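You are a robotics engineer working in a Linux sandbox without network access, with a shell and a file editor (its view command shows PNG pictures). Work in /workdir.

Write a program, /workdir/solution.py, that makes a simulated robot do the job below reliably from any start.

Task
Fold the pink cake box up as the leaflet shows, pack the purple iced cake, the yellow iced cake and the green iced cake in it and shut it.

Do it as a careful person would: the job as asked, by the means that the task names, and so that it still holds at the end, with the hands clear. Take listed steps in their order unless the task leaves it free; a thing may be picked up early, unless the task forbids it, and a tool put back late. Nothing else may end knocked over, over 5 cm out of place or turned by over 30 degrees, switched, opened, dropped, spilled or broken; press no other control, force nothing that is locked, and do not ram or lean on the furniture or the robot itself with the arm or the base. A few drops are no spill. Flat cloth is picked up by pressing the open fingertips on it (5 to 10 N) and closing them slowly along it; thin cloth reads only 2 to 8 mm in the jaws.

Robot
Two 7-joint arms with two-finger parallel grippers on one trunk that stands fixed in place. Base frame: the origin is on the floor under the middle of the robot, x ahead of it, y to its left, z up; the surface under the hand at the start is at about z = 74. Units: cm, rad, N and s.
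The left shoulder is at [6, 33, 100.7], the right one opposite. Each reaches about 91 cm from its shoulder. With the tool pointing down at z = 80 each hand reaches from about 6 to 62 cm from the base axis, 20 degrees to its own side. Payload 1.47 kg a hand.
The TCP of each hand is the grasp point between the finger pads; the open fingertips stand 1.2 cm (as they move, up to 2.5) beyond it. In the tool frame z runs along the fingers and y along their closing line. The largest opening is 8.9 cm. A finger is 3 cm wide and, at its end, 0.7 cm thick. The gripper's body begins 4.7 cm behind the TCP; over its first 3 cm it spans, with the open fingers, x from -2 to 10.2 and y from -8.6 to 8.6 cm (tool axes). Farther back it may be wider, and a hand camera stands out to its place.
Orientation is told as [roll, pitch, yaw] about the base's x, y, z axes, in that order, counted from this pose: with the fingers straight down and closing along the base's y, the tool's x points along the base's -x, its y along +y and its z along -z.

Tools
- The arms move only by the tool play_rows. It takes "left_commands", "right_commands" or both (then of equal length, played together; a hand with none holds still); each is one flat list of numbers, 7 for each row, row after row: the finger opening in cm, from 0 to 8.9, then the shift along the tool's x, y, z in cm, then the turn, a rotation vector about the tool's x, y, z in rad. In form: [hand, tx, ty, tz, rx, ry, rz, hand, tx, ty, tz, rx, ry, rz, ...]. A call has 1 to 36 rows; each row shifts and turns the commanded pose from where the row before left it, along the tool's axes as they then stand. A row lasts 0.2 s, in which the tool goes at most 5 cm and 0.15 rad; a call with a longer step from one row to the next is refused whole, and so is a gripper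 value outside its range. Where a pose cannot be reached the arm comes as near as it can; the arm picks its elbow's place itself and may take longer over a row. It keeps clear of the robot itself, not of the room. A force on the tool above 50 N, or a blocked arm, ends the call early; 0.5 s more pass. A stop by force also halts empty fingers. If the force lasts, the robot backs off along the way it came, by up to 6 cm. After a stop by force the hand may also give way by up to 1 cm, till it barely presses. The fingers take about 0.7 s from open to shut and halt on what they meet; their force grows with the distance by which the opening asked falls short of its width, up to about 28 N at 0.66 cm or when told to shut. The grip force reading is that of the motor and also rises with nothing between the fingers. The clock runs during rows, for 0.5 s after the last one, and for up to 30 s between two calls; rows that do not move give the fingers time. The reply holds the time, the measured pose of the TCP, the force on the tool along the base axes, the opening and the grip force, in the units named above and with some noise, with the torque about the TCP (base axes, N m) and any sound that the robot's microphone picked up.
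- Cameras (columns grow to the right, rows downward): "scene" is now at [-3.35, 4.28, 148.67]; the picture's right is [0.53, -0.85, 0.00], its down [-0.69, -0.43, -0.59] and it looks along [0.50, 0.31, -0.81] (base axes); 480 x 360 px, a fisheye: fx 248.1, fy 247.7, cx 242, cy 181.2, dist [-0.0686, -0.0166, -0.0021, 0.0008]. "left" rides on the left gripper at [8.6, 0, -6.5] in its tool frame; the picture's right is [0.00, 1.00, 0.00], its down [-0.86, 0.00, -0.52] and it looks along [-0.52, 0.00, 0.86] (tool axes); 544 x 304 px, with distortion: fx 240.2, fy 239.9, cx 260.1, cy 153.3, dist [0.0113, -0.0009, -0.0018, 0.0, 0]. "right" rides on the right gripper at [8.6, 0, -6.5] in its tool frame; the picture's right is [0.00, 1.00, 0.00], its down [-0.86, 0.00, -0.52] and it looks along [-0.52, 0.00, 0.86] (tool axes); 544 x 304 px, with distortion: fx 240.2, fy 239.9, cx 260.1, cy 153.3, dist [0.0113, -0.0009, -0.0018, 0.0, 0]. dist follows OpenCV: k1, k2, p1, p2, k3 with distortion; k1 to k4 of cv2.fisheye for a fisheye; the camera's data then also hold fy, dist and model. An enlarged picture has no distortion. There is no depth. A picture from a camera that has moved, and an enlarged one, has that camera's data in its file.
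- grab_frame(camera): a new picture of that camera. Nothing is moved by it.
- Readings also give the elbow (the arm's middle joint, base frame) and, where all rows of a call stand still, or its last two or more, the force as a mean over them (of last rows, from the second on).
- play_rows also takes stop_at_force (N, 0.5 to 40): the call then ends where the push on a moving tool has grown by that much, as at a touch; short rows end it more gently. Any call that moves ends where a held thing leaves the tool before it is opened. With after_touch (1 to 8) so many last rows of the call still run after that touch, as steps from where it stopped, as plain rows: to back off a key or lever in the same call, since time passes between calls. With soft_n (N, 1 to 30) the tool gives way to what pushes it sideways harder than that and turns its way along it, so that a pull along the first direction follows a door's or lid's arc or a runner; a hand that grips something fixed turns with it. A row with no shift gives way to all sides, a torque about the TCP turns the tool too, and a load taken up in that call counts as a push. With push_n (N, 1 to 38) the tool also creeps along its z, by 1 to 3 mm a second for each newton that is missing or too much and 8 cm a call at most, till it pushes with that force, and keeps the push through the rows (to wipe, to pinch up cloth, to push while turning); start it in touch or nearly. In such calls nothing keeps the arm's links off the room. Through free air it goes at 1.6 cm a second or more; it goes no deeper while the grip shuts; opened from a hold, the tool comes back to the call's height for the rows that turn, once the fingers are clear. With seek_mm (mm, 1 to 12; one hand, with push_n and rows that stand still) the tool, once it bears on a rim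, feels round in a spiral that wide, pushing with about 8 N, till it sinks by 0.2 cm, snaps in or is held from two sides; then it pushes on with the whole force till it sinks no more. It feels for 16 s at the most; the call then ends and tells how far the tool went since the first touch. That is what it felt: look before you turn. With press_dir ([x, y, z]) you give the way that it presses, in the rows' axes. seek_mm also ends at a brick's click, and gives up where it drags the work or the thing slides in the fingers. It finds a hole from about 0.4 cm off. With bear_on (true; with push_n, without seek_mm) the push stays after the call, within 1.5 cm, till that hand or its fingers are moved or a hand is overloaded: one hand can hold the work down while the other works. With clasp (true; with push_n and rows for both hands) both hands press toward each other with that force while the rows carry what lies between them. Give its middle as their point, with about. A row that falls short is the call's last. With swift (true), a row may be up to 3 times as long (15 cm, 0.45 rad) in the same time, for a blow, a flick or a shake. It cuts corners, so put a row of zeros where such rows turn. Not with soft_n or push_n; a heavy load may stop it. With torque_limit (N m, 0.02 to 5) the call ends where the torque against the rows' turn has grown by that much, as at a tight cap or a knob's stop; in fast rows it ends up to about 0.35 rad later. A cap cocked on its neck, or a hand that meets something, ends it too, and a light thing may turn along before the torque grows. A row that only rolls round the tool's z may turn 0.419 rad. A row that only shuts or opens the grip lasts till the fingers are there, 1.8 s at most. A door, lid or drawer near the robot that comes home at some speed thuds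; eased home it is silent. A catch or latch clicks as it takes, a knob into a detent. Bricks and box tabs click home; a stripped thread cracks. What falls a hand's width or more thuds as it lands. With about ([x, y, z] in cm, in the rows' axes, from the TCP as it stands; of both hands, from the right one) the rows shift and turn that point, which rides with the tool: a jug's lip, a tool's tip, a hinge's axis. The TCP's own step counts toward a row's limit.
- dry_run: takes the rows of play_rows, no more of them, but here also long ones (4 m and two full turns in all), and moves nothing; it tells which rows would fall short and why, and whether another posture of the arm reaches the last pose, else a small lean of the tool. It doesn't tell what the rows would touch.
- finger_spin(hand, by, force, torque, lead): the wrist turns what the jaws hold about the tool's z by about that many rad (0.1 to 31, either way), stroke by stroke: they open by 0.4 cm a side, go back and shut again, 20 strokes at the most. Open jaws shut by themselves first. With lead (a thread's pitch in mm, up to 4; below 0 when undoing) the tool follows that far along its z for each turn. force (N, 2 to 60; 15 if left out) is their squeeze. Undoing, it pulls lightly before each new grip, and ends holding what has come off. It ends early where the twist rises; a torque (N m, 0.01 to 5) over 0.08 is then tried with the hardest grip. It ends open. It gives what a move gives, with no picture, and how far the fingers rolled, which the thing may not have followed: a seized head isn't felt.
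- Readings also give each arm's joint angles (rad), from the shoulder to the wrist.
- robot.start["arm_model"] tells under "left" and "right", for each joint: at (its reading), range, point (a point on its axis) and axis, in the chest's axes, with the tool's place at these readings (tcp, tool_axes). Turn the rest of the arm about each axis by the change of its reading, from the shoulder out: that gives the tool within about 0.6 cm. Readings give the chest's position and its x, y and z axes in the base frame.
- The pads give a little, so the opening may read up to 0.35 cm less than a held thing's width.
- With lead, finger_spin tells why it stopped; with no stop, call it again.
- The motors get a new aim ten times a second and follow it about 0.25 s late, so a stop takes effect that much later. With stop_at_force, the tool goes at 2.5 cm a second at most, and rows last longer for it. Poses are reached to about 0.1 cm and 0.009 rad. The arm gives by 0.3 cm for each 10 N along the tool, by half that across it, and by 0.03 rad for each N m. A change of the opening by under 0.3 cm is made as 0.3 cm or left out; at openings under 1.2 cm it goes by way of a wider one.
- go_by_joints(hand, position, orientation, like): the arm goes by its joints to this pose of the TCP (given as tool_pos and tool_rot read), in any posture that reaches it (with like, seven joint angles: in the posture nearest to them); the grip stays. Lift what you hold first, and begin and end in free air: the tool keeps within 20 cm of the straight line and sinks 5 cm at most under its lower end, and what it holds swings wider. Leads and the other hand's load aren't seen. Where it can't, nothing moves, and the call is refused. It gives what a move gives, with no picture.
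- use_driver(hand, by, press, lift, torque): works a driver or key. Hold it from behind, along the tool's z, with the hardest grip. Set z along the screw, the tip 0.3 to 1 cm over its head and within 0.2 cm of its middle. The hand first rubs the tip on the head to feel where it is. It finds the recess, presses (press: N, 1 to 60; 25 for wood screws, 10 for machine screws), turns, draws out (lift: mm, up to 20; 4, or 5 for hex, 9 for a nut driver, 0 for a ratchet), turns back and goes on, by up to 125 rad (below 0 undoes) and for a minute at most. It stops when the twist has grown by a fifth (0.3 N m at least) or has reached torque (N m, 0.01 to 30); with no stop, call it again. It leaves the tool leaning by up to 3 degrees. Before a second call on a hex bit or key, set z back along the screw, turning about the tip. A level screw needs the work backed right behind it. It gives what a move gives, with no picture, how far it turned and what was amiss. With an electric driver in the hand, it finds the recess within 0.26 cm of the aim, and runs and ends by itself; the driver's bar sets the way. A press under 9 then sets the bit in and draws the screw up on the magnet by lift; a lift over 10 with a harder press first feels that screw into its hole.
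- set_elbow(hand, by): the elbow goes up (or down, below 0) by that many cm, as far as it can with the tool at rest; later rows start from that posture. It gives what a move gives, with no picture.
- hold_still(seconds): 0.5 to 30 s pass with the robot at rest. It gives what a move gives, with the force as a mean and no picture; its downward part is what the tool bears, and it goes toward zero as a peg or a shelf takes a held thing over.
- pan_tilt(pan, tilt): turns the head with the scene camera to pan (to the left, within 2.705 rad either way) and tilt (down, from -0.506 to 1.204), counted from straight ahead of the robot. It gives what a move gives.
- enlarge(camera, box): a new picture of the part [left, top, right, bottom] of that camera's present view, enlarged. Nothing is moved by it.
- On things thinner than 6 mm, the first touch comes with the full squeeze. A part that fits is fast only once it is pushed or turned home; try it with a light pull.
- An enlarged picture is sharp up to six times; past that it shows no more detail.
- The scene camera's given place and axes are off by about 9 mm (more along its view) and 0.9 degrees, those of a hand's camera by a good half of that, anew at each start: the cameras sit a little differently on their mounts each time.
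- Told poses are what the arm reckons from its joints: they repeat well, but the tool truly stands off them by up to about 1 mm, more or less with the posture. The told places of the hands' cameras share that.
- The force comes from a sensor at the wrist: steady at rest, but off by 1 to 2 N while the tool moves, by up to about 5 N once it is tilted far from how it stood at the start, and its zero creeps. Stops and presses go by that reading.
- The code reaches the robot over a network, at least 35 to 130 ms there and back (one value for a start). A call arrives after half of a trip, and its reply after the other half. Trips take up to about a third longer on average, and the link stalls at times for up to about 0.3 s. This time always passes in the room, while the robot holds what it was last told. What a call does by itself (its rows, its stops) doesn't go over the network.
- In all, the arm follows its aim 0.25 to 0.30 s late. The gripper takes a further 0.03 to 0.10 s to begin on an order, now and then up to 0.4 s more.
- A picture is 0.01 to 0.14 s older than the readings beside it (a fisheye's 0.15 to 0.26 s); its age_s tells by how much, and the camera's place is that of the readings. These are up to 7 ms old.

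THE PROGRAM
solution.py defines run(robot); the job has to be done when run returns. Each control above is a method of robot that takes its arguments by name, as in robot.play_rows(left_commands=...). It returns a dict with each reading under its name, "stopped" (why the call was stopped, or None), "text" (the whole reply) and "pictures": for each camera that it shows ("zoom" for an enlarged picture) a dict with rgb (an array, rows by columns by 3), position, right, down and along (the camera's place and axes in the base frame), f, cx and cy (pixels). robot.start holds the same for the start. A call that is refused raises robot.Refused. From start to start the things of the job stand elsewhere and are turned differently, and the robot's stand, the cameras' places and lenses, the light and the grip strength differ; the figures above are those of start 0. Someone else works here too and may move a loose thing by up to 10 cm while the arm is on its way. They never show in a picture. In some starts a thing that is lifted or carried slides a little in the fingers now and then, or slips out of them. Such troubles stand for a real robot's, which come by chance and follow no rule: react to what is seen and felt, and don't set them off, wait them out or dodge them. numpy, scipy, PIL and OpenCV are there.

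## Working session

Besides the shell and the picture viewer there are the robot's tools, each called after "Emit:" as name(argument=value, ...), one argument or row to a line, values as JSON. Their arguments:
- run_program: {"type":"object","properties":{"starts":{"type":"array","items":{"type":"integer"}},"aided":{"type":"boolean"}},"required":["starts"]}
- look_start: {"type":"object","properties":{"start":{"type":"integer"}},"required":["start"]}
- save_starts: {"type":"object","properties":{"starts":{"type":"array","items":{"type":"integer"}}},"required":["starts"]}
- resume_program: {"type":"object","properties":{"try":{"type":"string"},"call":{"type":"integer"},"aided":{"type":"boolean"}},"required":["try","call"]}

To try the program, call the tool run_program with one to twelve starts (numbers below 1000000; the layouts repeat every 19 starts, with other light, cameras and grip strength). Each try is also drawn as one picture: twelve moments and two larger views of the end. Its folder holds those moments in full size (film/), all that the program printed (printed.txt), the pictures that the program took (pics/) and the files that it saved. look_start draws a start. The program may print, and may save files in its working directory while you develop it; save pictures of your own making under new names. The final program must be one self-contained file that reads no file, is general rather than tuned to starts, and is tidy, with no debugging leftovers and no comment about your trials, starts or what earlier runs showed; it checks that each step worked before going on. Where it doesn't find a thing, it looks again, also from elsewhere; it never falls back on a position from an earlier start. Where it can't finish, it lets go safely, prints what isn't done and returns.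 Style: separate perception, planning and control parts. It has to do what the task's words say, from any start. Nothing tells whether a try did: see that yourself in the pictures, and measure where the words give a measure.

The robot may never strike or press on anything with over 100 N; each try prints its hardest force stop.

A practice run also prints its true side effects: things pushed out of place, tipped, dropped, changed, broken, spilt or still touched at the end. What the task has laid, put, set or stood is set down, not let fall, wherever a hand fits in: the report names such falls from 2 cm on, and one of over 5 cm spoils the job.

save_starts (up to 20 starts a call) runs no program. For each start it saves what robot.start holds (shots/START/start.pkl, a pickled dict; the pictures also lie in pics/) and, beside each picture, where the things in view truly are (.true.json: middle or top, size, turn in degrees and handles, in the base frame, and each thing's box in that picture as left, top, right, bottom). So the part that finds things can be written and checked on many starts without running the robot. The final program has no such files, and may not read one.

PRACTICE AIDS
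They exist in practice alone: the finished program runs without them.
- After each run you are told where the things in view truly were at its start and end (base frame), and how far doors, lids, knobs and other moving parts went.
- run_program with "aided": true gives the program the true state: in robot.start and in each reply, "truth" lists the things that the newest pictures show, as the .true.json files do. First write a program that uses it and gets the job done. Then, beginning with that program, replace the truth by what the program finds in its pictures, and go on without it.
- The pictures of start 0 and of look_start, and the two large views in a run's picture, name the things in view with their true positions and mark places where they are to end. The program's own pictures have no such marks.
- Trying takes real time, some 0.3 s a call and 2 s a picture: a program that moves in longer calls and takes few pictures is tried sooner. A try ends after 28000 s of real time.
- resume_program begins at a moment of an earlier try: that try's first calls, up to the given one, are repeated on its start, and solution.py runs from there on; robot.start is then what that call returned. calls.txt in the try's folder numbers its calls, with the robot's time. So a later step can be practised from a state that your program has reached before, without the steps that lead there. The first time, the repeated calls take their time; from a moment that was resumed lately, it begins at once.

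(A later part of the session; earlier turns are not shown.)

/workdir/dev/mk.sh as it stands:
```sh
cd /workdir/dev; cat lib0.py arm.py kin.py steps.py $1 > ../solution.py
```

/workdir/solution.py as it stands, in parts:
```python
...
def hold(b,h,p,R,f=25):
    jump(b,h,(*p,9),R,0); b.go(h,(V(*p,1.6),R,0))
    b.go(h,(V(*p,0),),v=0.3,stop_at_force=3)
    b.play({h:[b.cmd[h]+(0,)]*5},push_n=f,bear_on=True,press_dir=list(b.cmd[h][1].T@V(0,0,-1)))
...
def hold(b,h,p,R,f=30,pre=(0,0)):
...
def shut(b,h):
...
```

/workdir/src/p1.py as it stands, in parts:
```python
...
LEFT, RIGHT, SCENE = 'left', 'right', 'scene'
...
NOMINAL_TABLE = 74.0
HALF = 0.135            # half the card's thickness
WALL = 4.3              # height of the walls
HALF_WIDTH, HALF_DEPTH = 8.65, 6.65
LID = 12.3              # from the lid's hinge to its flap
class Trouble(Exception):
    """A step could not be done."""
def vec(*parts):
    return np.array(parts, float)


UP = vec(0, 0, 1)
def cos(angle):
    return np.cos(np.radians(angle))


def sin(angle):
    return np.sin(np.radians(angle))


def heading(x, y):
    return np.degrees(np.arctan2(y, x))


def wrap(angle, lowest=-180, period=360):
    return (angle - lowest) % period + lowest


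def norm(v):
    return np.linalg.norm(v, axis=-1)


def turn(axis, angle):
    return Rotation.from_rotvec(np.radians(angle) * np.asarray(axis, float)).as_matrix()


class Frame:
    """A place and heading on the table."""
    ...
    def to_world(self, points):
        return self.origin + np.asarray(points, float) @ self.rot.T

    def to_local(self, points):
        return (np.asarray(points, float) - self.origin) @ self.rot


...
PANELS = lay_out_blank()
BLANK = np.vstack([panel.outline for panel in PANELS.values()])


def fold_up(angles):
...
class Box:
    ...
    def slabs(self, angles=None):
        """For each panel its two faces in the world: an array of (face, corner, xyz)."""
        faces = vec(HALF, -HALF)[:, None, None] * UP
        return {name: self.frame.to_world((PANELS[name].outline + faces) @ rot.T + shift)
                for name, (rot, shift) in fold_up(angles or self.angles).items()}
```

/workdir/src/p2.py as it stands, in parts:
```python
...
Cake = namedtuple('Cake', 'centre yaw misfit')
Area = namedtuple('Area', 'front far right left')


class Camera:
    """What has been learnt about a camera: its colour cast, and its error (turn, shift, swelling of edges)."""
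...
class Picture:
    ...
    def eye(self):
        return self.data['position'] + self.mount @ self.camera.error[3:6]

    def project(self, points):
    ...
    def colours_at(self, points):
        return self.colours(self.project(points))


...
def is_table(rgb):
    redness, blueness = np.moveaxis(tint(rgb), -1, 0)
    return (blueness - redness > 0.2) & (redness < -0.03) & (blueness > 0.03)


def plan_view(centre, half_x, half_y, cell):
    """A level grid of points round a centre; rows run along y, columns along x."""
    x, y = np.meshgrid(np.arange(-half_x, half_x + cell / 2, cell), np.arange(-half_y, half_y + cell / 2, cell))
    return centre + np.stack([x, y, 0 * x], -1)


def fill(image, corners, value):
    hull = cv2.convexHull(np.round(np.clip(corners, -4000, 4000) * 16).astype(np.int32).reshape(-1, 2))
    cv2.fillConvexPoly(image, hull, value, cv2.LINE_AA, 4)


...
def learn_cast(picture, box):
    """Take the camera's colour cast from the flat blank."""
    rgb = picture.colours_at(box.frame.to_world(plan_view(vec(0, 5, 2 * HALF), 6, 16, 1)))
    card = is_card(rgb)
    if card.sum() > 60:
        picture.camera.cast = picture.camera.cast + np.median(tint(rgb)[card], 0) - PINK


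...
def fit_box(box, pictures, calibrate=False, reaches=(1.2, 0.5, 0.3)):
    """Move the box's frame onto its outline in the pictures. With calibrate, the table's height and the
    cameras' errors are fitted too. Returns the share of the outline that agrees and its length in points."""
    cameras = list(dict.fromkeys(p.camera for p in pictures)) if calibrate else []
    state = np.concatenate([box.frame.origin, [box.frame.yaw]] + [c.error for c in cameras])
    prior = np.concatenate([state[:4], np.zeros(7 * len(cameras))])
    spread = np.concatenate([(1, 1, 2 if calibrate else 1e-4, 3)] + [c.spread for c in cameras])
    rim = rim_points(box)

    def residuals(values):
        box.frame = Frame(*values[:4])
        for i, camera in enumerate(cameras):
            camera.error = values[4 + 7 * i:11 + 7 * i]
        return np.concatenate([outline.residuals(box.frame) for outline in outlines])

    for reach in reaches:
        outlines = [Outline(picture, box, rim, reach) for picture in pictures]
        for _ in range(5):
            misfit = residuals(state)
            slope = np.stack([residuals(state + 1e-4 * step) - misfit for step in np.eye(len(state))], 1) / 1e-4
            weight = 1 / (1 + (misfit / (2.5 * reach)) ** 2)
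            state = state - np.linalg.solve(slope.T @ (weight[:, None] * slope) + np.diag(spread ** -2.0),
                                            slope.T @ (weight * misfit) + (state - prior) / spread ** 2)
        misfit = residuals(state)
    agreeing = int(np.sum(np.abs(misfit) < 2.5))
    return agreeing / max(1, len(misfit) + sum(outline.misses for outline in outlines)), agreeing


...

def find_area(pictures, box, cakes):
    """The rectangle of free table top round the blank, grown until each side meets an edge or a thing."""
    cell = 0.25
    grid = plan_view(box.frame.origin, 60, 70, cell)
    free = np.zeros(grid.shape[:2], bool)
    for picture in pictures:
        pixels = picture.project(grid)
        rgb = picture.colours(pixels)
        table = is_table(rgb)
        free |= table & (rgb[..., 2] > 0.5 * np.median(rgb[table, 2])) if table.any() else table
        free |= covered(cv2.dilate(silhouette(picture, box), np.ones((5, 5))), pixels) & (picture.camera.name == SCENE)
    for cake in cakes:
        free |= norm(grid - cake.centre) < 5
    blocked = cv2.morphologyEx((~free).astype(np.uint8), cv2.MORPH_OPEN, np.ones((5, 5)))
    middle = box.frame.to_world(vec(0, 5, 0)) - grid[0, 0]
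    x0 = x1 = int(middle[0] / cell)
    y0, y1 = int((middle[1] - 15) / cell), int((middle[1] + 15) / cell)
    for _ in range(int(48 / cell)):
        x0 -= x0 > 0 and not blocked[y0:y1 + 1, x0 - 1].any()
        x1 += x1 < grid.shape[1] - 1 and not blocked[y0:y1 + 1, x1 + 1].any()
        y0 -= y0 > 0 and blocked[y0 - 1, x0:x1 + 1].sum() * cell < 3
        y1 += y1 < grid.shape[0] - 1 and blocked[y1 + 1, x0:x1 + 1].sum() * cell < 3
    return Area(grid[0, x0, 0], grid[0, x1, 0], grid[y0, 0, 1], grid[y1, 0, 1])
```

View /tmp/a.png

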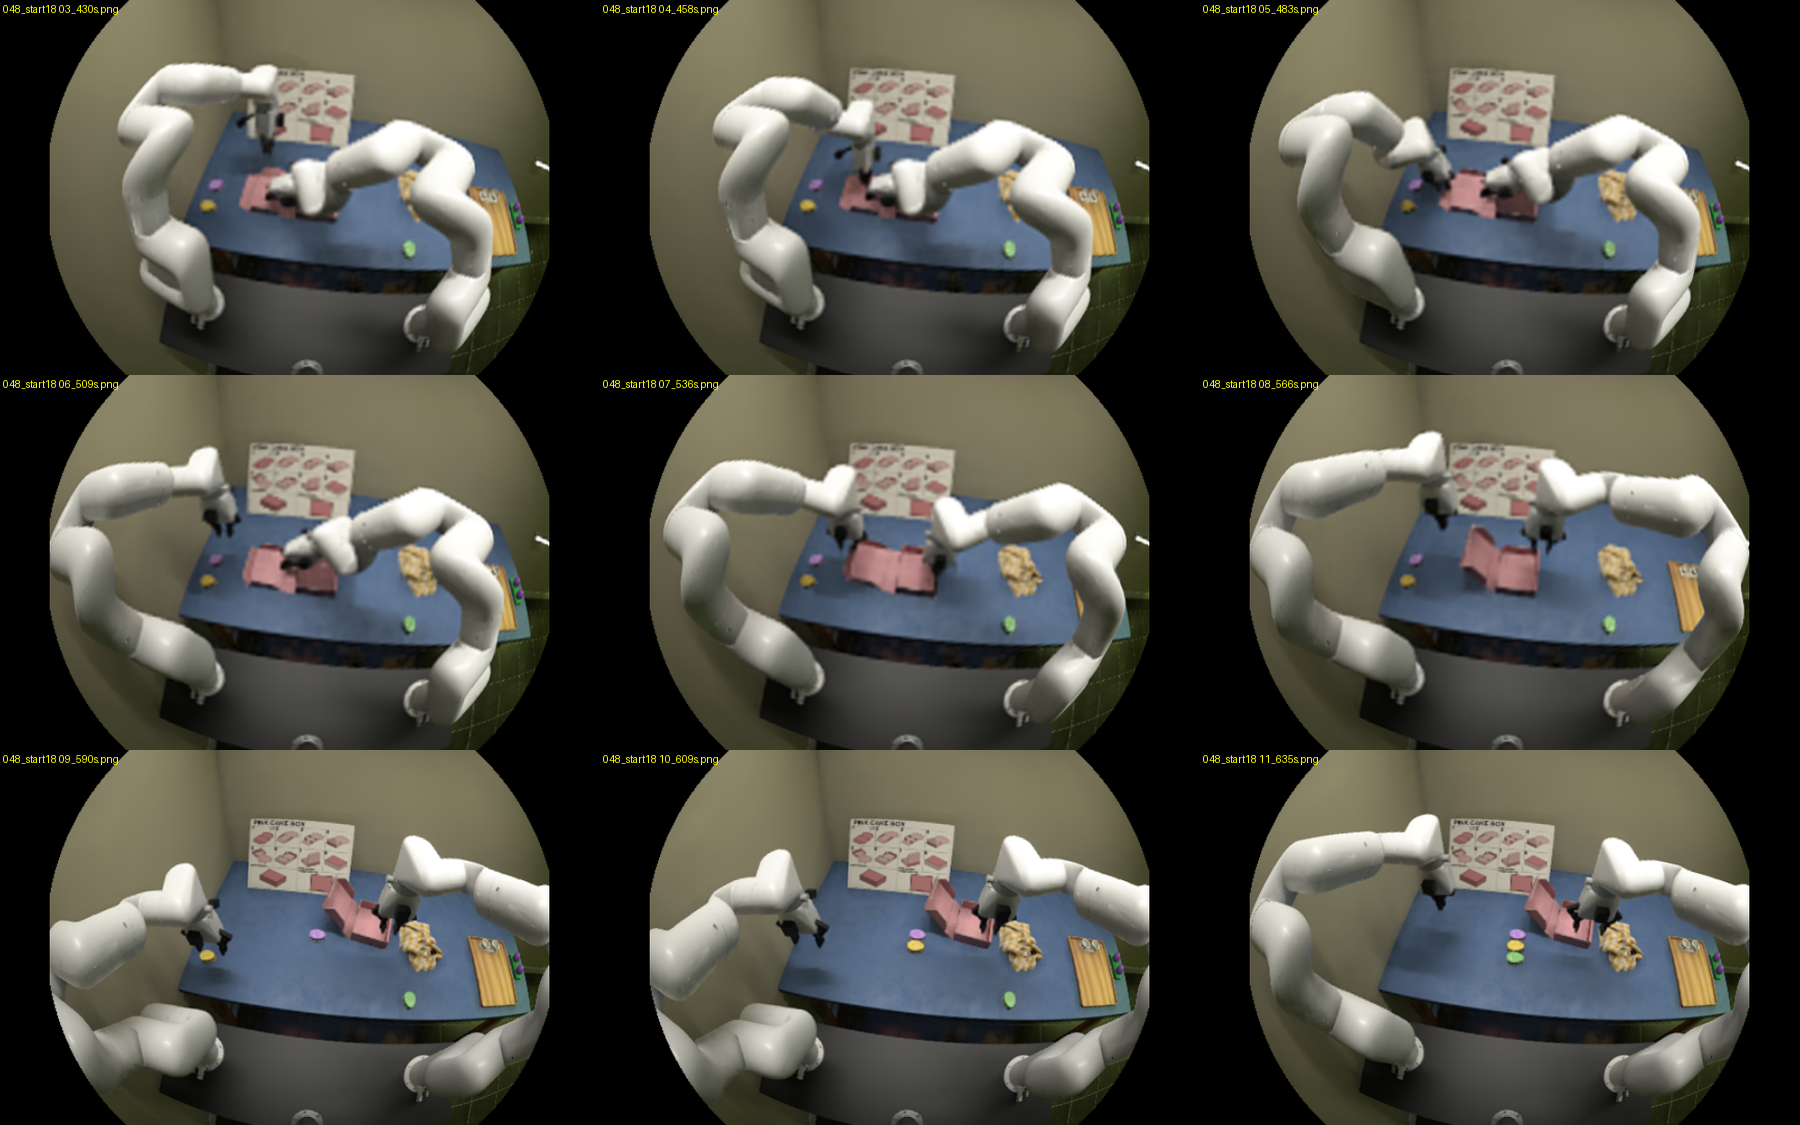

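```bash
cd /workdir
python3 - <<'E'
s=open('/workdir/src/p2.py').read()
i=s.index('def find_area(')
s=s[:i]+'''class Table:
    """The free table top as the pictures show it, and how far it reaches to each side of the blank."""
    CELL = 0.25

    def __init__(self, pictures, box, cakes):
        middle = box.frame.to_world(MIDDLE)
        self.grid = grid = plan_view(middle, 60, 70, self.CELL)
        free = np.zeros(grid.shape[:2], np.uint8)
        for slab in box.slabs().values():
            fill(free, (slab - grid[0, 0])[..., :2] / self.CELL, 1)
        free = cv2.dilate(free, np.ones((9, 9))) > 0
        for cake in cakes:
            free |= norm(grid - cake.centre) < 5
        for picture in pictures:
            rgb = picture.colours_at(grid)
            table = is_table(rgb)
            if table.any():
                free |= table & (rgb[..., 2] > 0.55 * np.percentile(rgb[table, 2], 70))
        blocked = cv2.morphologyEx((~free).astype(np.uint8), cv2.MORPH_OPEN, np.ones((5, 5)))
        self.room = cv2.distanceTransform(1 - blocked, cv2.DIST_L2, 5) * self.CELL
        x, y = grid[0, :, 0], grid[:, 0, 1]
        self.front, self.far = self._run(x, middle[0], blocked[np.abs(y - middle[1]) < 12].sum(0))
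        self.right, self.left = self._run(y, middle[1], blocked[:, (x > self.front + 3) & (x < self.far - 3)].sum(1))

    def _run(self, places, start, blocked):
        ends = places[blocked * self.CELL > 3]
        return ends[ends < start].max(initial=places[0]), ends[ends > start].min(initial=places[-1])

    def free_spots(self, radius):
        return self.grid[::4, ::4][self.room[::4, ::4] > radius]
'''
s=s.replace("Area = namedtuple('Area', 'front far right left')\n","")
s=s.replace('''    """Move the box's frame onto its outline in the pictures. With calibrate, the table's height and the
    cameras' errors are fitted too. Returns the share of the outline that agrees and its length in points."""''','''    """Move the box's frame onto its outline in the pictures; with calibrate, fit the cameras' errors too.
    Returns the share of the outline that agrees, and its length in points."""''')
s=s.replace("[(1, 1, 2 if calibrate else 1e-4, 3)]","[(2, 2, 1e-4, 5)]")
s=s.replace("box.frame.to_world(plan_view(vec(0, 5, 2 * HALF), 6, 16, 1))","box.frame.to_world(plan_view(MIDDLE, 6, 16, 1))")
open('/workdir/src/p2.py','w').write(s)
s=open('/workdir/src/p1.py').read()
s=s.replace("BLANK = np.vstack([panel.outline for panel in PANELS.values()])\n","BLANK = np.vstack([panel.outline for panel in PANELS.values()])\nMIDDLE = (BLANK.min(0) + BLANK.max(0)) / 2\n")
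s=s.replace('''def heading(x, y):''','''def ray(angle):
    return vec(cos(angle), sin(angle))


def level(angle):
    return vec(cos(angle), sin(angle), 0)


def heading(x, y):''')
open('/workdir/src/p1.py','w').write(s)
s=open('/workdir/src/p2.py').read()
import re
s=re.sub(r'\bray\b','sight',s)
open('/workdir/src/p2.py','w').write(s)
E
cat > src/p3.py <<'E'


# ======================================================================================================
# Planning
# ======================================================================================================

# A hand's pose: the point between the fingertips, the tool's axes and the opening. None means "as before".
Pose = namedtuple('Pose', 'tip rot gap', defaults=(None, None, None))
STAY = Pose()
POINTING_DOWN = np.diag([-1.0, 1.0, -1.0])
CAMERA_PLACE, CAMERA_AXIS = vec(8.6, 0, -6.5), vec(-0.52, 0, 0.854)
WRIST = 24.7            # from the TCP back to the wrist
REACH = 71              # from the shoulder to the wrist


def stance(yaw, lean=0, toward=0):
    """Tool axes with the wrist leant toward a bearing. At yaw -180 the jaws close along y, the camera at +x."""
    return turn(level(toward + 90), lean) @ turn(UP, yaw) @ POINTING_DOWN


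def tip_length(gap):
    """How far the fingertips stand beyond the TCP."""
    return np.sqrt(30.25 - (gap / 2 - 0.92) ** 2) - 2.96


def trace(start, ways, step, swing):
    """Cut the straight lines through some poses into rows."""
    path = []
    for way in ways:
        end = Pose(*[old if new is None else new for old, new in zip(start, way)])
        shift, opening = end.tip - start.tip, end.gap - start.gap
        twist = Rotation.from_matrix(start.rot.T @ end.rot).as_rotvec()
        count = int(max(norm(shift) / step, norm(twist) / swing, abs(opening) / 2.5)) + 1
        path += [Pose(start.tip + t * shift, start.rot @ Rotation.from_rotvec(t * twist).as_matrix(),
                      start.gap + t * opening) for t in np.arange(1, count + 1) / count]
        start = end
    return path


class Arm:
    """An arm's kinematics, for choosing postures with the elbow up and the joints off their limits."""

    def __init__(self, start, side):
        model, chest, axes = start['arm_model'][side], vec(*start['chest position']), vec(*start['chest axes'])
        self.zero, (self.lowest, self.highest) = vec(*model['at']), vec(*model['range']).T
        self.points, self.axes = chest + model['point'] @ axes, model['axis'] @ axes
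        self.tcp, self.rot = chest + model['tcp'] @ axes, (model['tool_axes'] @ axes).T
        self.shoulder = self.points[0]

    def forward(self, joints):
        turns = Rotation.from_rotvec(self.axes * (joints - self.zero)[:, None]).as_matrix()
        rot, shift, points, axes = np.eye(3), np.zeros(3), np.zeros((7, 3)), np.zeros((7, 3))
        for i in range(7):
            points[i], axes[i] = rot @ self.points[i] + shift, rot @ self.axes[i]
            rot = rot @ turns[i]
            shift = points[i] - rot @ self.points[i]
        return rot @ self.tcp + shift, rot @ self.rot, points, axes

    def swivel(self, joints):
        shoulder, _, _, elbow, wrist = self.forward(joints)[2][:5]
        along = (wrist - shoulder) / norm(wrist - shoulder)
        top = UP - along * along[2]
        return np.arctan2((elbow - shoulder) @ np.cross(top, along), (elbow - shoulder) @ top)

    def solve(self, tcp, rot, swivel, joints):
        for _ in range(30):
            at, axes_at, points, axes = self.forward(joints)
            now = self.swivel(joints)
            error = np.r_[(tcp - at) / 30, Rotation.from_matrix(rot @ axes_at.T).as_rotvec(), swivel - now]
            if np.abs(error).max() < 1e-3:
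                return wrap(joints, -np.pi, 2 * np.pi)
            swivel_slope = [(self.swivel(joints + 1e-4 * step) - now) / 1e-4 for step in np.eye(7)[:4]] + [0] * 3
            slope = np.vstack([np.cross(axes, at - points).T / 30, axes.T, swivel_slope])
            change = slope.T @ np.linalg.solve(slope @ slope.T + 1e-4 * np.eye(7), error)
            joints = joints + change * min(1, 0.5 / np.abs(change).max())
        return None

    def posture(self, tcp, rot, present, wall):
        x, y, _ = tcp - WRIST * rot[:, 2] - self.shoulder
        best = (np.inf, None)
        for swivel in (0, -20, 20, -40):
            for wrist in ((0, 0.9), (0, -0.7), (1.4, 0.7), (-1.4, 0.7)):
                if best[0] < abs(swivel) / 40:
                    continue
                guess = vec(np.arctan2(y, x) * self.axes[0, 2], 0.4, 0, 1.9, *wrist, 0)
                joints = self.solve(tcp, rot, np.radians(swivel), guess)
                margin = 0 if joints is None else np.minimum(joints - self.lowest, self.highest - joints).min()
                if margin > 0.05:
                    cost = (abs(swivel) / 40 + 6 * max(0, 0.5 - margin) + 0.1 * np.abs(joints - present).sum()
                            + 0.3 * abs(joints[4]) + 3 * max(0, 0.4 - abs(joints[5]))
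                            + max(0, self.forward(joints)[2][2:, 1].max() + 12 - wall))
                    best = min(best, (cost, joints), key=lambda option: option[0])
        return best[1]


def view_pose(target, bearing, height, shoulder):
    """A pose whose camera looks at the target from that bearing, or from as near to it as the arm reaches."""
    rot, camera = stance(bearing - 180), target + height * (UP + 0.6 * level(bearing))
    stretch = camera - rot @ (CAMERA_PLACE + WRIST * UP) - shoulder
    camera = camera - stretch * (1, 1, 0) * max(0, 1 - (REACH - 5) / norm(stretch))
    rot = Rotation.from_rotvec(np.cross(rot @ CAMERA_AXIS, (target - camera) / norm(target - camera))).as_matrix() @ rot
    return Pose(camera - rot @ (CAMERA_PLACE - tip_length(8.9) * UP), rot, 8.9)


# ------------------------------------------------------------------------------ laying out the table

def work_frame(table, height):
    """Where the box is folded: in reach of both hands, with room for them all round."""
    x = max(table.front + 15, min(47, table.far - 28))
    y = min(table.left - 47, max(8, table.right + 28))
    return Frame(x, y, height)


def slide_path(start, goal, table):
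    """The frames that the blank goes through when it is turned about its middle and shifted to the goal."""
    swing, first, last = wrap(goal.yaw - start.yaw), start.to_world(MIDDLE), goal.to_world(MIDDLE)
    frames = [start]
    for t in np.linspace(0, 1, int(max(abs(swing) / 3, norm(last - first) / 0.8)) + 3)[1:]:
        yaw = start.yaw + t * swing
        frame = Frame(*(first + t * (last - first) - turn(UP, yaw) @ MIDDLE), yaw)
        frame.origin[0] -= max(0, frame.to_world(BLANK)[:, 0].max() + 2 - table.far)
        frames.append(frame)
    return frames


def slide_spots(frames):
    """Where on the blank the left and the right fingertip press to take it through these frames."""
    spot = 10.5 * level(90 - frames[len(frames) // 2].yaw)
    return {LEFT: spot, RIGHT: -spot}


def out_of_the_way(points, frames):
    """Which points lie clear of the sliding blank, and of the hands that fold it in its last frame."""
    x, y, _ = frames[-1].to_local(points).T
    clear = (y > 33) | ((y < -21) & (np.abs(x) > 8))
    for frame in frames:
        beyond = np.abs(frame.to_local(points) - MIDDLE) - (BLANK.max(0) - MIDDLE)
        clear &= norm(np.maximum(beyond[..., :2], 0)) > 4.5
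    return clear


Grasp = namedtuple('Grasp', 'yaw open shut lengthwise')


def hand_room(centre, yaw, gap, table, low, high):
    """The least room round a hand that stands at a cake: to the walls, to low points and to high ones."""
    axes = stance(yaw)[:2, :2].T
    fingers = centre[:2] + vec(*[(x, y * (gap / 2 + 0.8)) for x in (-1.5, 1.5) for y in (-1, 1)]) @ axes
    body = centre[:2] + vec((10.2, 1.6), (10.2, -1.6), (2, 8.6), (2, -8.6), (-2, 8.6), (-2, -8.6), (-6, 0)) @ axes
    rooms = [table.left + 1 - body[:, 1].max(), table.far - body[:, 0].max()]
    rooms += [norm(fingers - point[:2]).min() - 3 for point in low]
    rooms += [norm(np.vstack([body, fingers]) - point[:2]).min() - 1.5 for point in high]
    return min(rooms)


def plan_grasp(cake, shoulder, table, low, high):
    """Take the cake by its ends if the hand has room for that, else by its sides."""
    forearm = heading(*(cake.centre - shoulder)[:2])
    options = []
    for quarter in range(4):
        bearing = wrap(cake.yaw + 90 * quarter)
        if abs(wrap(bearing - forearm)) < 150:
            grasp = Grasp(bearing - 180, *((8, 5.4, True) if quarter % 2 else (6.4, 3.75, False)))
            room = hand_room(cake.centre, grasp.yaw, grasp.open, table, low, high)
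            options.append((min(room, 1.5) + 0.7 * grasp.lengthwise - abs(bearing) / 1000, grasp))
    return max(options)[1]


def parking_spot(cake, side, shoulder, frames, table, others):
    """The nearest free spot on that hand's side of the box where the cake can be taken by its ends again."""
    spots = table.free_spots(6)
    spots = spots[out_of_the_way(spots, frames) & (norm((spots - shoulder)[:, :2]) < REACH - 6)]
    for spot in spots[np.argsort(norm(spots - cake.centre))]:
        own_side = (spot[1] > frames[-1].origin[1]) == (side == LEFT)
        if own_side and all(norm(spot - other) > 8 for other in others) \
                and hand_room(spot, -180, 8, table, others, []) > 2.4:
            return spot
    raise Trouble('there is no free spot for a cake')


SLOTS = (vec(-4.8, 0.6, 2 * HALF), vec(0, 0.6, 2 * HALF), vec(4.8, 0.6, 2 * HALF))
GRIP_HEIGHT = 0.6       # of the fingertips over a held cake's foot


def route_to_slot(start, slot):
    """Way points of a cake's foot (box frame): low over the table, round the raised lid, then over the wall."""
    if start[1] > 0:
        round_lid = [(15.5, max(start[1], 30), 3), (15.5, slot[1] + 4, 3), (13, slot[1], 5.2)]
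    else:
        round_lid = [(slot[0], min(start[1], -14), 3), (slot[0], -11.5, 5.2)]
    return [vec(*point) for point in round_lid] + [vec(*slot[:2], 5.2)]


# ------------------------------------------------------------------------------------ folding strokes

# One hand holds the box down while the other folds: which hand, where, how it stands and how it pulls.
Hold = namedtuple('Hold', 'side spot rot pull')
FLOOR_FAR = Hold(LEFT, vec(2, 0, 0), stance(-180, 45, 60), vec(5, 0))
FLOOR_NEAR = Hold(RIGHT, vec(-1, 0, 0), stance(-30, 45, -120), vec(-5, 0))
FLOOR_BACK = Hold(LEFT, vec(0, 2.5, 0), stance(-180, 38, 90), vec(0, 0))
LID_FAR = Hold(RIGHT, vec(2, 17.5, 0), stance(-180, 45, -80), vec(5, 0))
LID_NEAR = Hold(RIGHT, vec(-2, 17.5, 0), stance(-180, 45, -100), vec(-5, 0))
LID_BACK = Hold(RIGHT, vec(0, 12.5, 0), stance(-180, 42, -90), vec(0, -4))

# A crease keeps half of its bend, and a little more if it is held there for some seconds. The flap is left
# short of square, so that it bears on the inner wall and keeps the lid shut.
Fold = namedtuple('Fold', 'hold yaw bend dwell least')
FOLDS = {
    'near side': Fold(FLOOR_FAR, -270, 146, 8, 82),
    'far side': Fold(FLOOR_NEAR, -90, 146, 8, 82),
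    'far back ear': Fold(FLOOR_NEAR, -90, 150, 8, 70),
    'near back ear': Fold(FLOOR_NEAR, -90, 150, 8, 70),
    'far front ear': Fold(FLOOR_BACK, -270, 145, 8, 70),
    'near front ear': Fold(FLOOR_BACK, -270, 145, 8, 70),
    'near wing': Fold(LID_FAR, -90, 153, 8, 84),
    'far wing': Fold(LID_NEAR, -90, 153, 8, 84),
    'flap': Fold(LID_BACK, -180, 120, 0.5, 50),
}


class Lever:
    """Poses in which the pad of the outer finger works on a panel that turns about a level hinge."""
    GAP = 3.0

    def __init__(self, name, yaw, length=None):
        panel = PANELS[name]
        self.hinge, self.outward = panel.hinge, panel.outward
        self.length = length or ((panel.outline - panel.hinge) @ panel.outward).max()
        self.rot = stance(yaw, 10, heading(*panel.outward[:2]))
        self.pad = self.rot[:, 1] * np.sign(self.rot[:, 1] @ self.outward) * self.GAP / 2

    def at(self, out, up):
        return Pose(self.hinge + out * self.outward + up * UP - self.pad, self.rot, self.GAP)

    def place(self, pose):
        point = pose.tip + self.pad - self.hinge
        return vec(point @ self.outward, point[2])

    def under_edge(self, angle, depth=0.9, shortening=0):
        out, up = (self.length - shortening) * ray(angle)
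        return self.at(out + 0.18 * depth, max(up - depth, 0.2))

    def on_face(self, angle):
        return self.at(*((self.length - 0.9) * ray(angle) + 0.15 * ray(angle - 90) + (0, HALF)))


def ear_pose(name, yaw, angle, gap=0, up=0):
    """The shut fingers against the outer face of an ear that stands at that angle."""
    mirror = np.sign(PANELS[name].hinge)
    along, face = mirror * level(90 + angle), mirror * level(angle)
    lean, upright = np.interp(angle, (45, 90), (8, 0)), stance(yaw)
    finger = 1.5 * abs(face @ upright[:, 0]) + (1.15 + 0.016 * lean) * abs(face @ upright[:, 1])
    tip = mirror * (HALF_WIDTH, 6.4, 0) + 3.4 * along + (HALF + gap + finger) * face + (0.5 + up + 0.02 * lean) * UP
    return Pose(tip, stance(yaw, lean, 90 - 90 * mirror[0]), 0)


# The front wall is rolled in the plane x = 0; points are (y, z) from its foot.

def jaws(outer, inner):
    """The pose that puts the two fingertips at these points."""
    y, z = (outer + inner) / 2
    return Pose(vec(0, y - HALF_DEPTH, z), stance(-180, heading(*(inner - outer)), -90), norm(inner - outer))


def on_inner_wall(wall, roll, distance, lean=0):
    """Where the inner fingertip bears on the inner wall, rolled that far from a front wall at that angle."""
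    chain = WALL * ray(180 - wall) + 0.65 * ray(180 - wall - min(0.8 * roll, 88)) + distance * ray(180 - wall - roll)
    return chain + (0, HALF) + (HALF + 0.65 * max(0, sin(wall + roll + lean))) * ray(270 - wall - roll)


def one_finger(point, lean):
    return jaws(point - 4.4 * ray(lean), point)


def pushing_over():
    """The inner fingertip stands the front wall up and tips the inner wall over the ears."""
    stages = [(wall, wall / 8, 58) for wall in (45, 60, 75, 90)] + [(91, 35, 58), (91, 60, 52), (91, 85, 40),
                                                                    (90, 110, 25)]
    return [one_finger(on_inner_wall(wall, roll, 2.9, lean), lean) for wall, roll, lean in stages]


def straddle(wall, roll, height, distance):
    return jaws(vec(0, HALF) + height * ray(180 - wall) + HALF * ray(270 - wall), on_inner_wall(wall, roll, distance))


def squeeze(gap, height):
    return jaws(vec(-HALF, height), vec(gap - HALF, height))


# The lid is worked in the same plane; points are (y, z) in the box frame.

def on_lid(wall, lid, distance, off=HALF):
    return vec(HALF_DEPTH, HALF) + WALL * ray(wall) + distance * ray(wall + lid) + off * ray(wall + lid - 90)


def lifting_flap(angle):
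    """The jaws hold the flap and have raised the lid's end to that angle."""
    lean = 0.42 * angle
    return Pose(vec(0, *(on_lid(0.8 * angle, 0.27 * angle, LID, 0) + 1.47 * ray(90 + lean))), stance(-180, lean, -90))


def pushing_lid(wall, lid, distance=10.4):
    """The shut fingers behind the lid: as a ramp under its end at first, then with their tip on its face."""
    lean = np.interp(wall + lid, (15, 60), (28, 45))
    if wall + lid + lean < 90:
        tip = on_lid(wall, lid, LID + HALF) - 0.9 * ray(180 - lean) - (LID + HALF - distance) * ray(90 - lean)
    else:
        tip = on_lid(wall, lid, distance) + 0.65 * ray(-lean) * np.sign(sin(wall + lid + lean))
    return Pose(vec(0, *tip), stance(-180, lean, 90), 0)


def guiding_flap(lid, flap, distance, gap=0):
    """The shut fingers bend the flap in, with the back wall upright and the lid at that angle."""
    angle = 90 + lid + flap
    point = on_lid(90, lid, LID, 0) + distance * ray(angle) + (HALF + gap) * ray(angle - 90)
    return Pose(vec(0, *(point - 0.65 * ray(55))), stance(-180, 55, -90), 0)
E
cat > src/p4.py <<'E'


# ======================================================================================================
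# Control
# ======================================================================================================

class Slipped(Trouble):
    """What the hand carried has left it."""


class Rig:
    """The robot, with poses and forces told in one frame that the job chooses."""

    def __init__(self, robot):
        self.robot, self.readings, self.clicks = robot, robot.start, 0
        self.frame, self.wall = Frame(0, 0, NOMINAL_TABLE), np.inf
        self.cameras = {name: Camera(name) for name in (LEFT, RIGHT, SCENE)}
        self.hands = {side: Hand(self, side) for side in (LEFT, RIGHT)}
        self.overview = None

    def call(self, control, **arguments):
        try:
            reply = getattr(self.robot, control)(**arguments)
        except self.robot.Refused as refusal:
            raise Trouble(f'{control} was refused: {refusal}') from None
        if 'left_tool_pos' in reply:
            self.readings = reply
        self.clicks += ''.join(re.findall(r'heard:.*', reply.get('text', ''))).count('click')
        return reply

    def wait(self, seconds):
        self.call('hold_still', seconds=seconds)

    def look(self, name):
        picture = Picture(self.call('grab_frame', camera=name)['pictures'][name], self.cameras[name])
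        if name == SCENE:
            self.overview = picture
        return picture

    def zoom(self, points):
        """An enlarged picture from the head camera that holds these points of the world."""
        pixels, size = self.overview.project(points), vec(*self.overview.rgb.shape[1::-1])
        half = size / 2 * min(1, ((np.ptp(pixels, axis=0) + 24) / size).max())
        middle = np.clip((pixels.min(0) + pixels.max(0)) / 2, half, size - half)
        reply = self.call('enlarge', camera=SCENE, box=[*(middle - half).tolist(), *(middle + half).tolist()])
        return Picture(reply['pictures']['zoom'], self.cameras[SCENE])

    def move(self, ways, step=4.0, swing=0.13, **options):
        """Take each hand through its way points. Returns True if that ended early at a touch."""
        paths = {hand: trace(hand.pose(), poses, step, swing) for hand, poses in ways.items()}
        count, done, restarts = max(map(len, paths.values())), 0, 0
        while done < count:
            rows = range(done, min(count, done + 36))
            commands = {hand.side + '_commands': hand.rows([path[min(i, len(path) - 1)] for i in rows])
                        for hand, path in paths.items()}
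            stopped = self.call('play_rows', **commands, **options)['stopped']
            for hand in paths:
                hand.update_aim(bool(stopped) or 'push_n' in options)
            if not stopped:
                done = rows.stop
            elif 'as much as was asked' in stopped:
                return True
            elif 'held thing left' not in stopped or restarts > 4:
                raise Trouble(stopped)
            elif any(hand.carrying for hand in paths):
                raise Slipped(stopped)
            else:
                restarts += 1
                done += int(re.search(r'row (\d+)', stopped).group(1)) - 1
        return False


class Hand:
    def __init__(self, rig, side):
        self.rig, self.side, self.arm = rig, side, Arm(rig.readings, side)
        self.aim, self.gap = self.tool(), min(8.9, self.read('grip_width'))
        self.carrying, self.strain = False, np.zeros(3)

    def read(self, name):
        return self.rig.readings[f'{self.side}_{name}']

    def tool(self):
        return vec(*self.read('tool_pos')), Rotation.from_euler('xyz', self.read('tool_rot')).as_matrix() @ POINTING_DOWN

    def force(self):
        return self.read('contact_force') @ self.rig.frame.rot

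    def pose(self, measured=False):
        (tcp, rot), gap = (self.tool(), self.read('grip_width')) if measured else (self.aim, self.gap)
        return Pose(self.rig.frame.to_local(tcp + tip_length(gap) * rot[:, 2]), self.rig.frame.rot.T @ rot, gap)

    def tool_at(self, pose):
        rot = self.rig.frame.rot @ pose.rot
        return self.rig.frame.to_world(pose.tip) - tip_length(pose.gap) * rot[:, 2], rot

    def rows(self, path):
        """The commands that take the aim along a path."""
        commands = []
        for pose in path:
            (tcp, rot), self.aim = self.aim, self.tool_at(pose)
            self.gap = float(np.clip(pose.gap, 0, 8.9))
            commands += [self.gap, *((self.aim[0] - tcp) @ rot), *Rotation.from_matrix(rot.T @ self.aim[1]).as_rotvec()]
        return [float(number) for number in commands]

    def update_aim(self, lost):
        """After a stop, a press or a row that fell short, the robot goes on from where the tool is."""
        tcp, rot = self.tool()
        astray = norm(tcp - self.aim[0]) > 0.5 or Rotation.from_matrix(rot.T @ self.aim[1]).magnitude() > 0.04
        if lost or (astray and norm(self.force()) < 2.5):
            self.aim = tcp, rot

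    def move(self, *ways, **options):
        return self.rig.move({self: ways}, **options)

    def shift(self, *offset, **options):
        self.move(Pose(self.pose().tip + offset), **options)

    def jump(self, pose):
        """Go to a pose through free air, in a well-chosen posture."""
        if pose.gap is not None and abs(pose.gap - self.gap) > 0.2:
            self.move(Pose(gap=pose.gap))
        tcp, rot = self.tool_at(pose._replace(gap=self.gap))
        if norm(tcp - self.aim[0]) < 1 and np.allclose(rot, self.aim[1], atol=0.05):
            self.move(pose)
            return
        joints = self.arm.posture(tcp, rot, self.read('joint angles'), self.rig.wall)
        if joints is None:
            raise Trouble(f'the {self.side} hand does not reach')
        stopped = self.rig.call('go_by_joints', hand=self.side, position=tcp.tolist(), like=joints.tolist(),
                                orientation=Rotation.from_matrix(rot @ POINTING_DOWN).as_euler('xyz').tolist())['stopped']
        self.aim = tcp, rot
        self.update_aim(bool(stopped))
        if stopped:
            raise Trouble(stopped)

    def touch(self, pose, depth, force=3):
        """From a pose, go down until the fingers touch. Returns the force read before the touch."""
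        self.move(pose, STAY, STAY)
        idle = self.force()
        if not self.move(Pose(pose.tip - depth * UP), step=0.2, stop_at_force=force):
            raise Trouble(f'the {self.side} hand touched nothing')
        return idle

    def press(self, force, shift=(0, 0, 0)):
        """Press straight down, and keep on pressing until this hand moves again."""
        pose = self.pose()
        self.move(Pose(pose.tip + shift), STAY, STAY, STAY, step=0.3, push_n=force, bear_on=True,
                  press_dir=(-UP @ pose.rot).tolist())

    def hold_down(self, hold, force=30):
        """Pin the box, and trim the sideways force so that it stays put when the other hand pushes."""
        self.jump(Pose(hold.spot + 12 * UP, hold.rot, 0))
        idle = self.touch(Pose(hold.spot + 1.5 * UP), 1.5)
        self.press(12)
        felt = self.force() - idle
        excess = felt[:2] * force / max(felt[2], 8) - hold.pull
        for _ in range(3):
            shift = vec(*excess, 0) / 16
            self.strain += shift
            self.press(force, shift)
            excess = (self.force() - idle)[:2] - hold.pull
            if norm(excess) < 2:
                break

    def let_up(self):
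        """Come off what the hand presses on without dragging it."""
        relaxed, self.strain = self.pose().tip - self.strain, np.zeros(3)
        self.move(Pose(relaxed + 1.4 * UP), Pose(relaxed + 4 * UP), step=0.7)
        self.update_aim(True)
        self.shift(*(5 * UP - 5 * self.pose().rot[:, 2]))

    def look(self):
        self.rig.wait(0.5)
        return self.rig.look(self.side)
E
```

```text
(no output)
```

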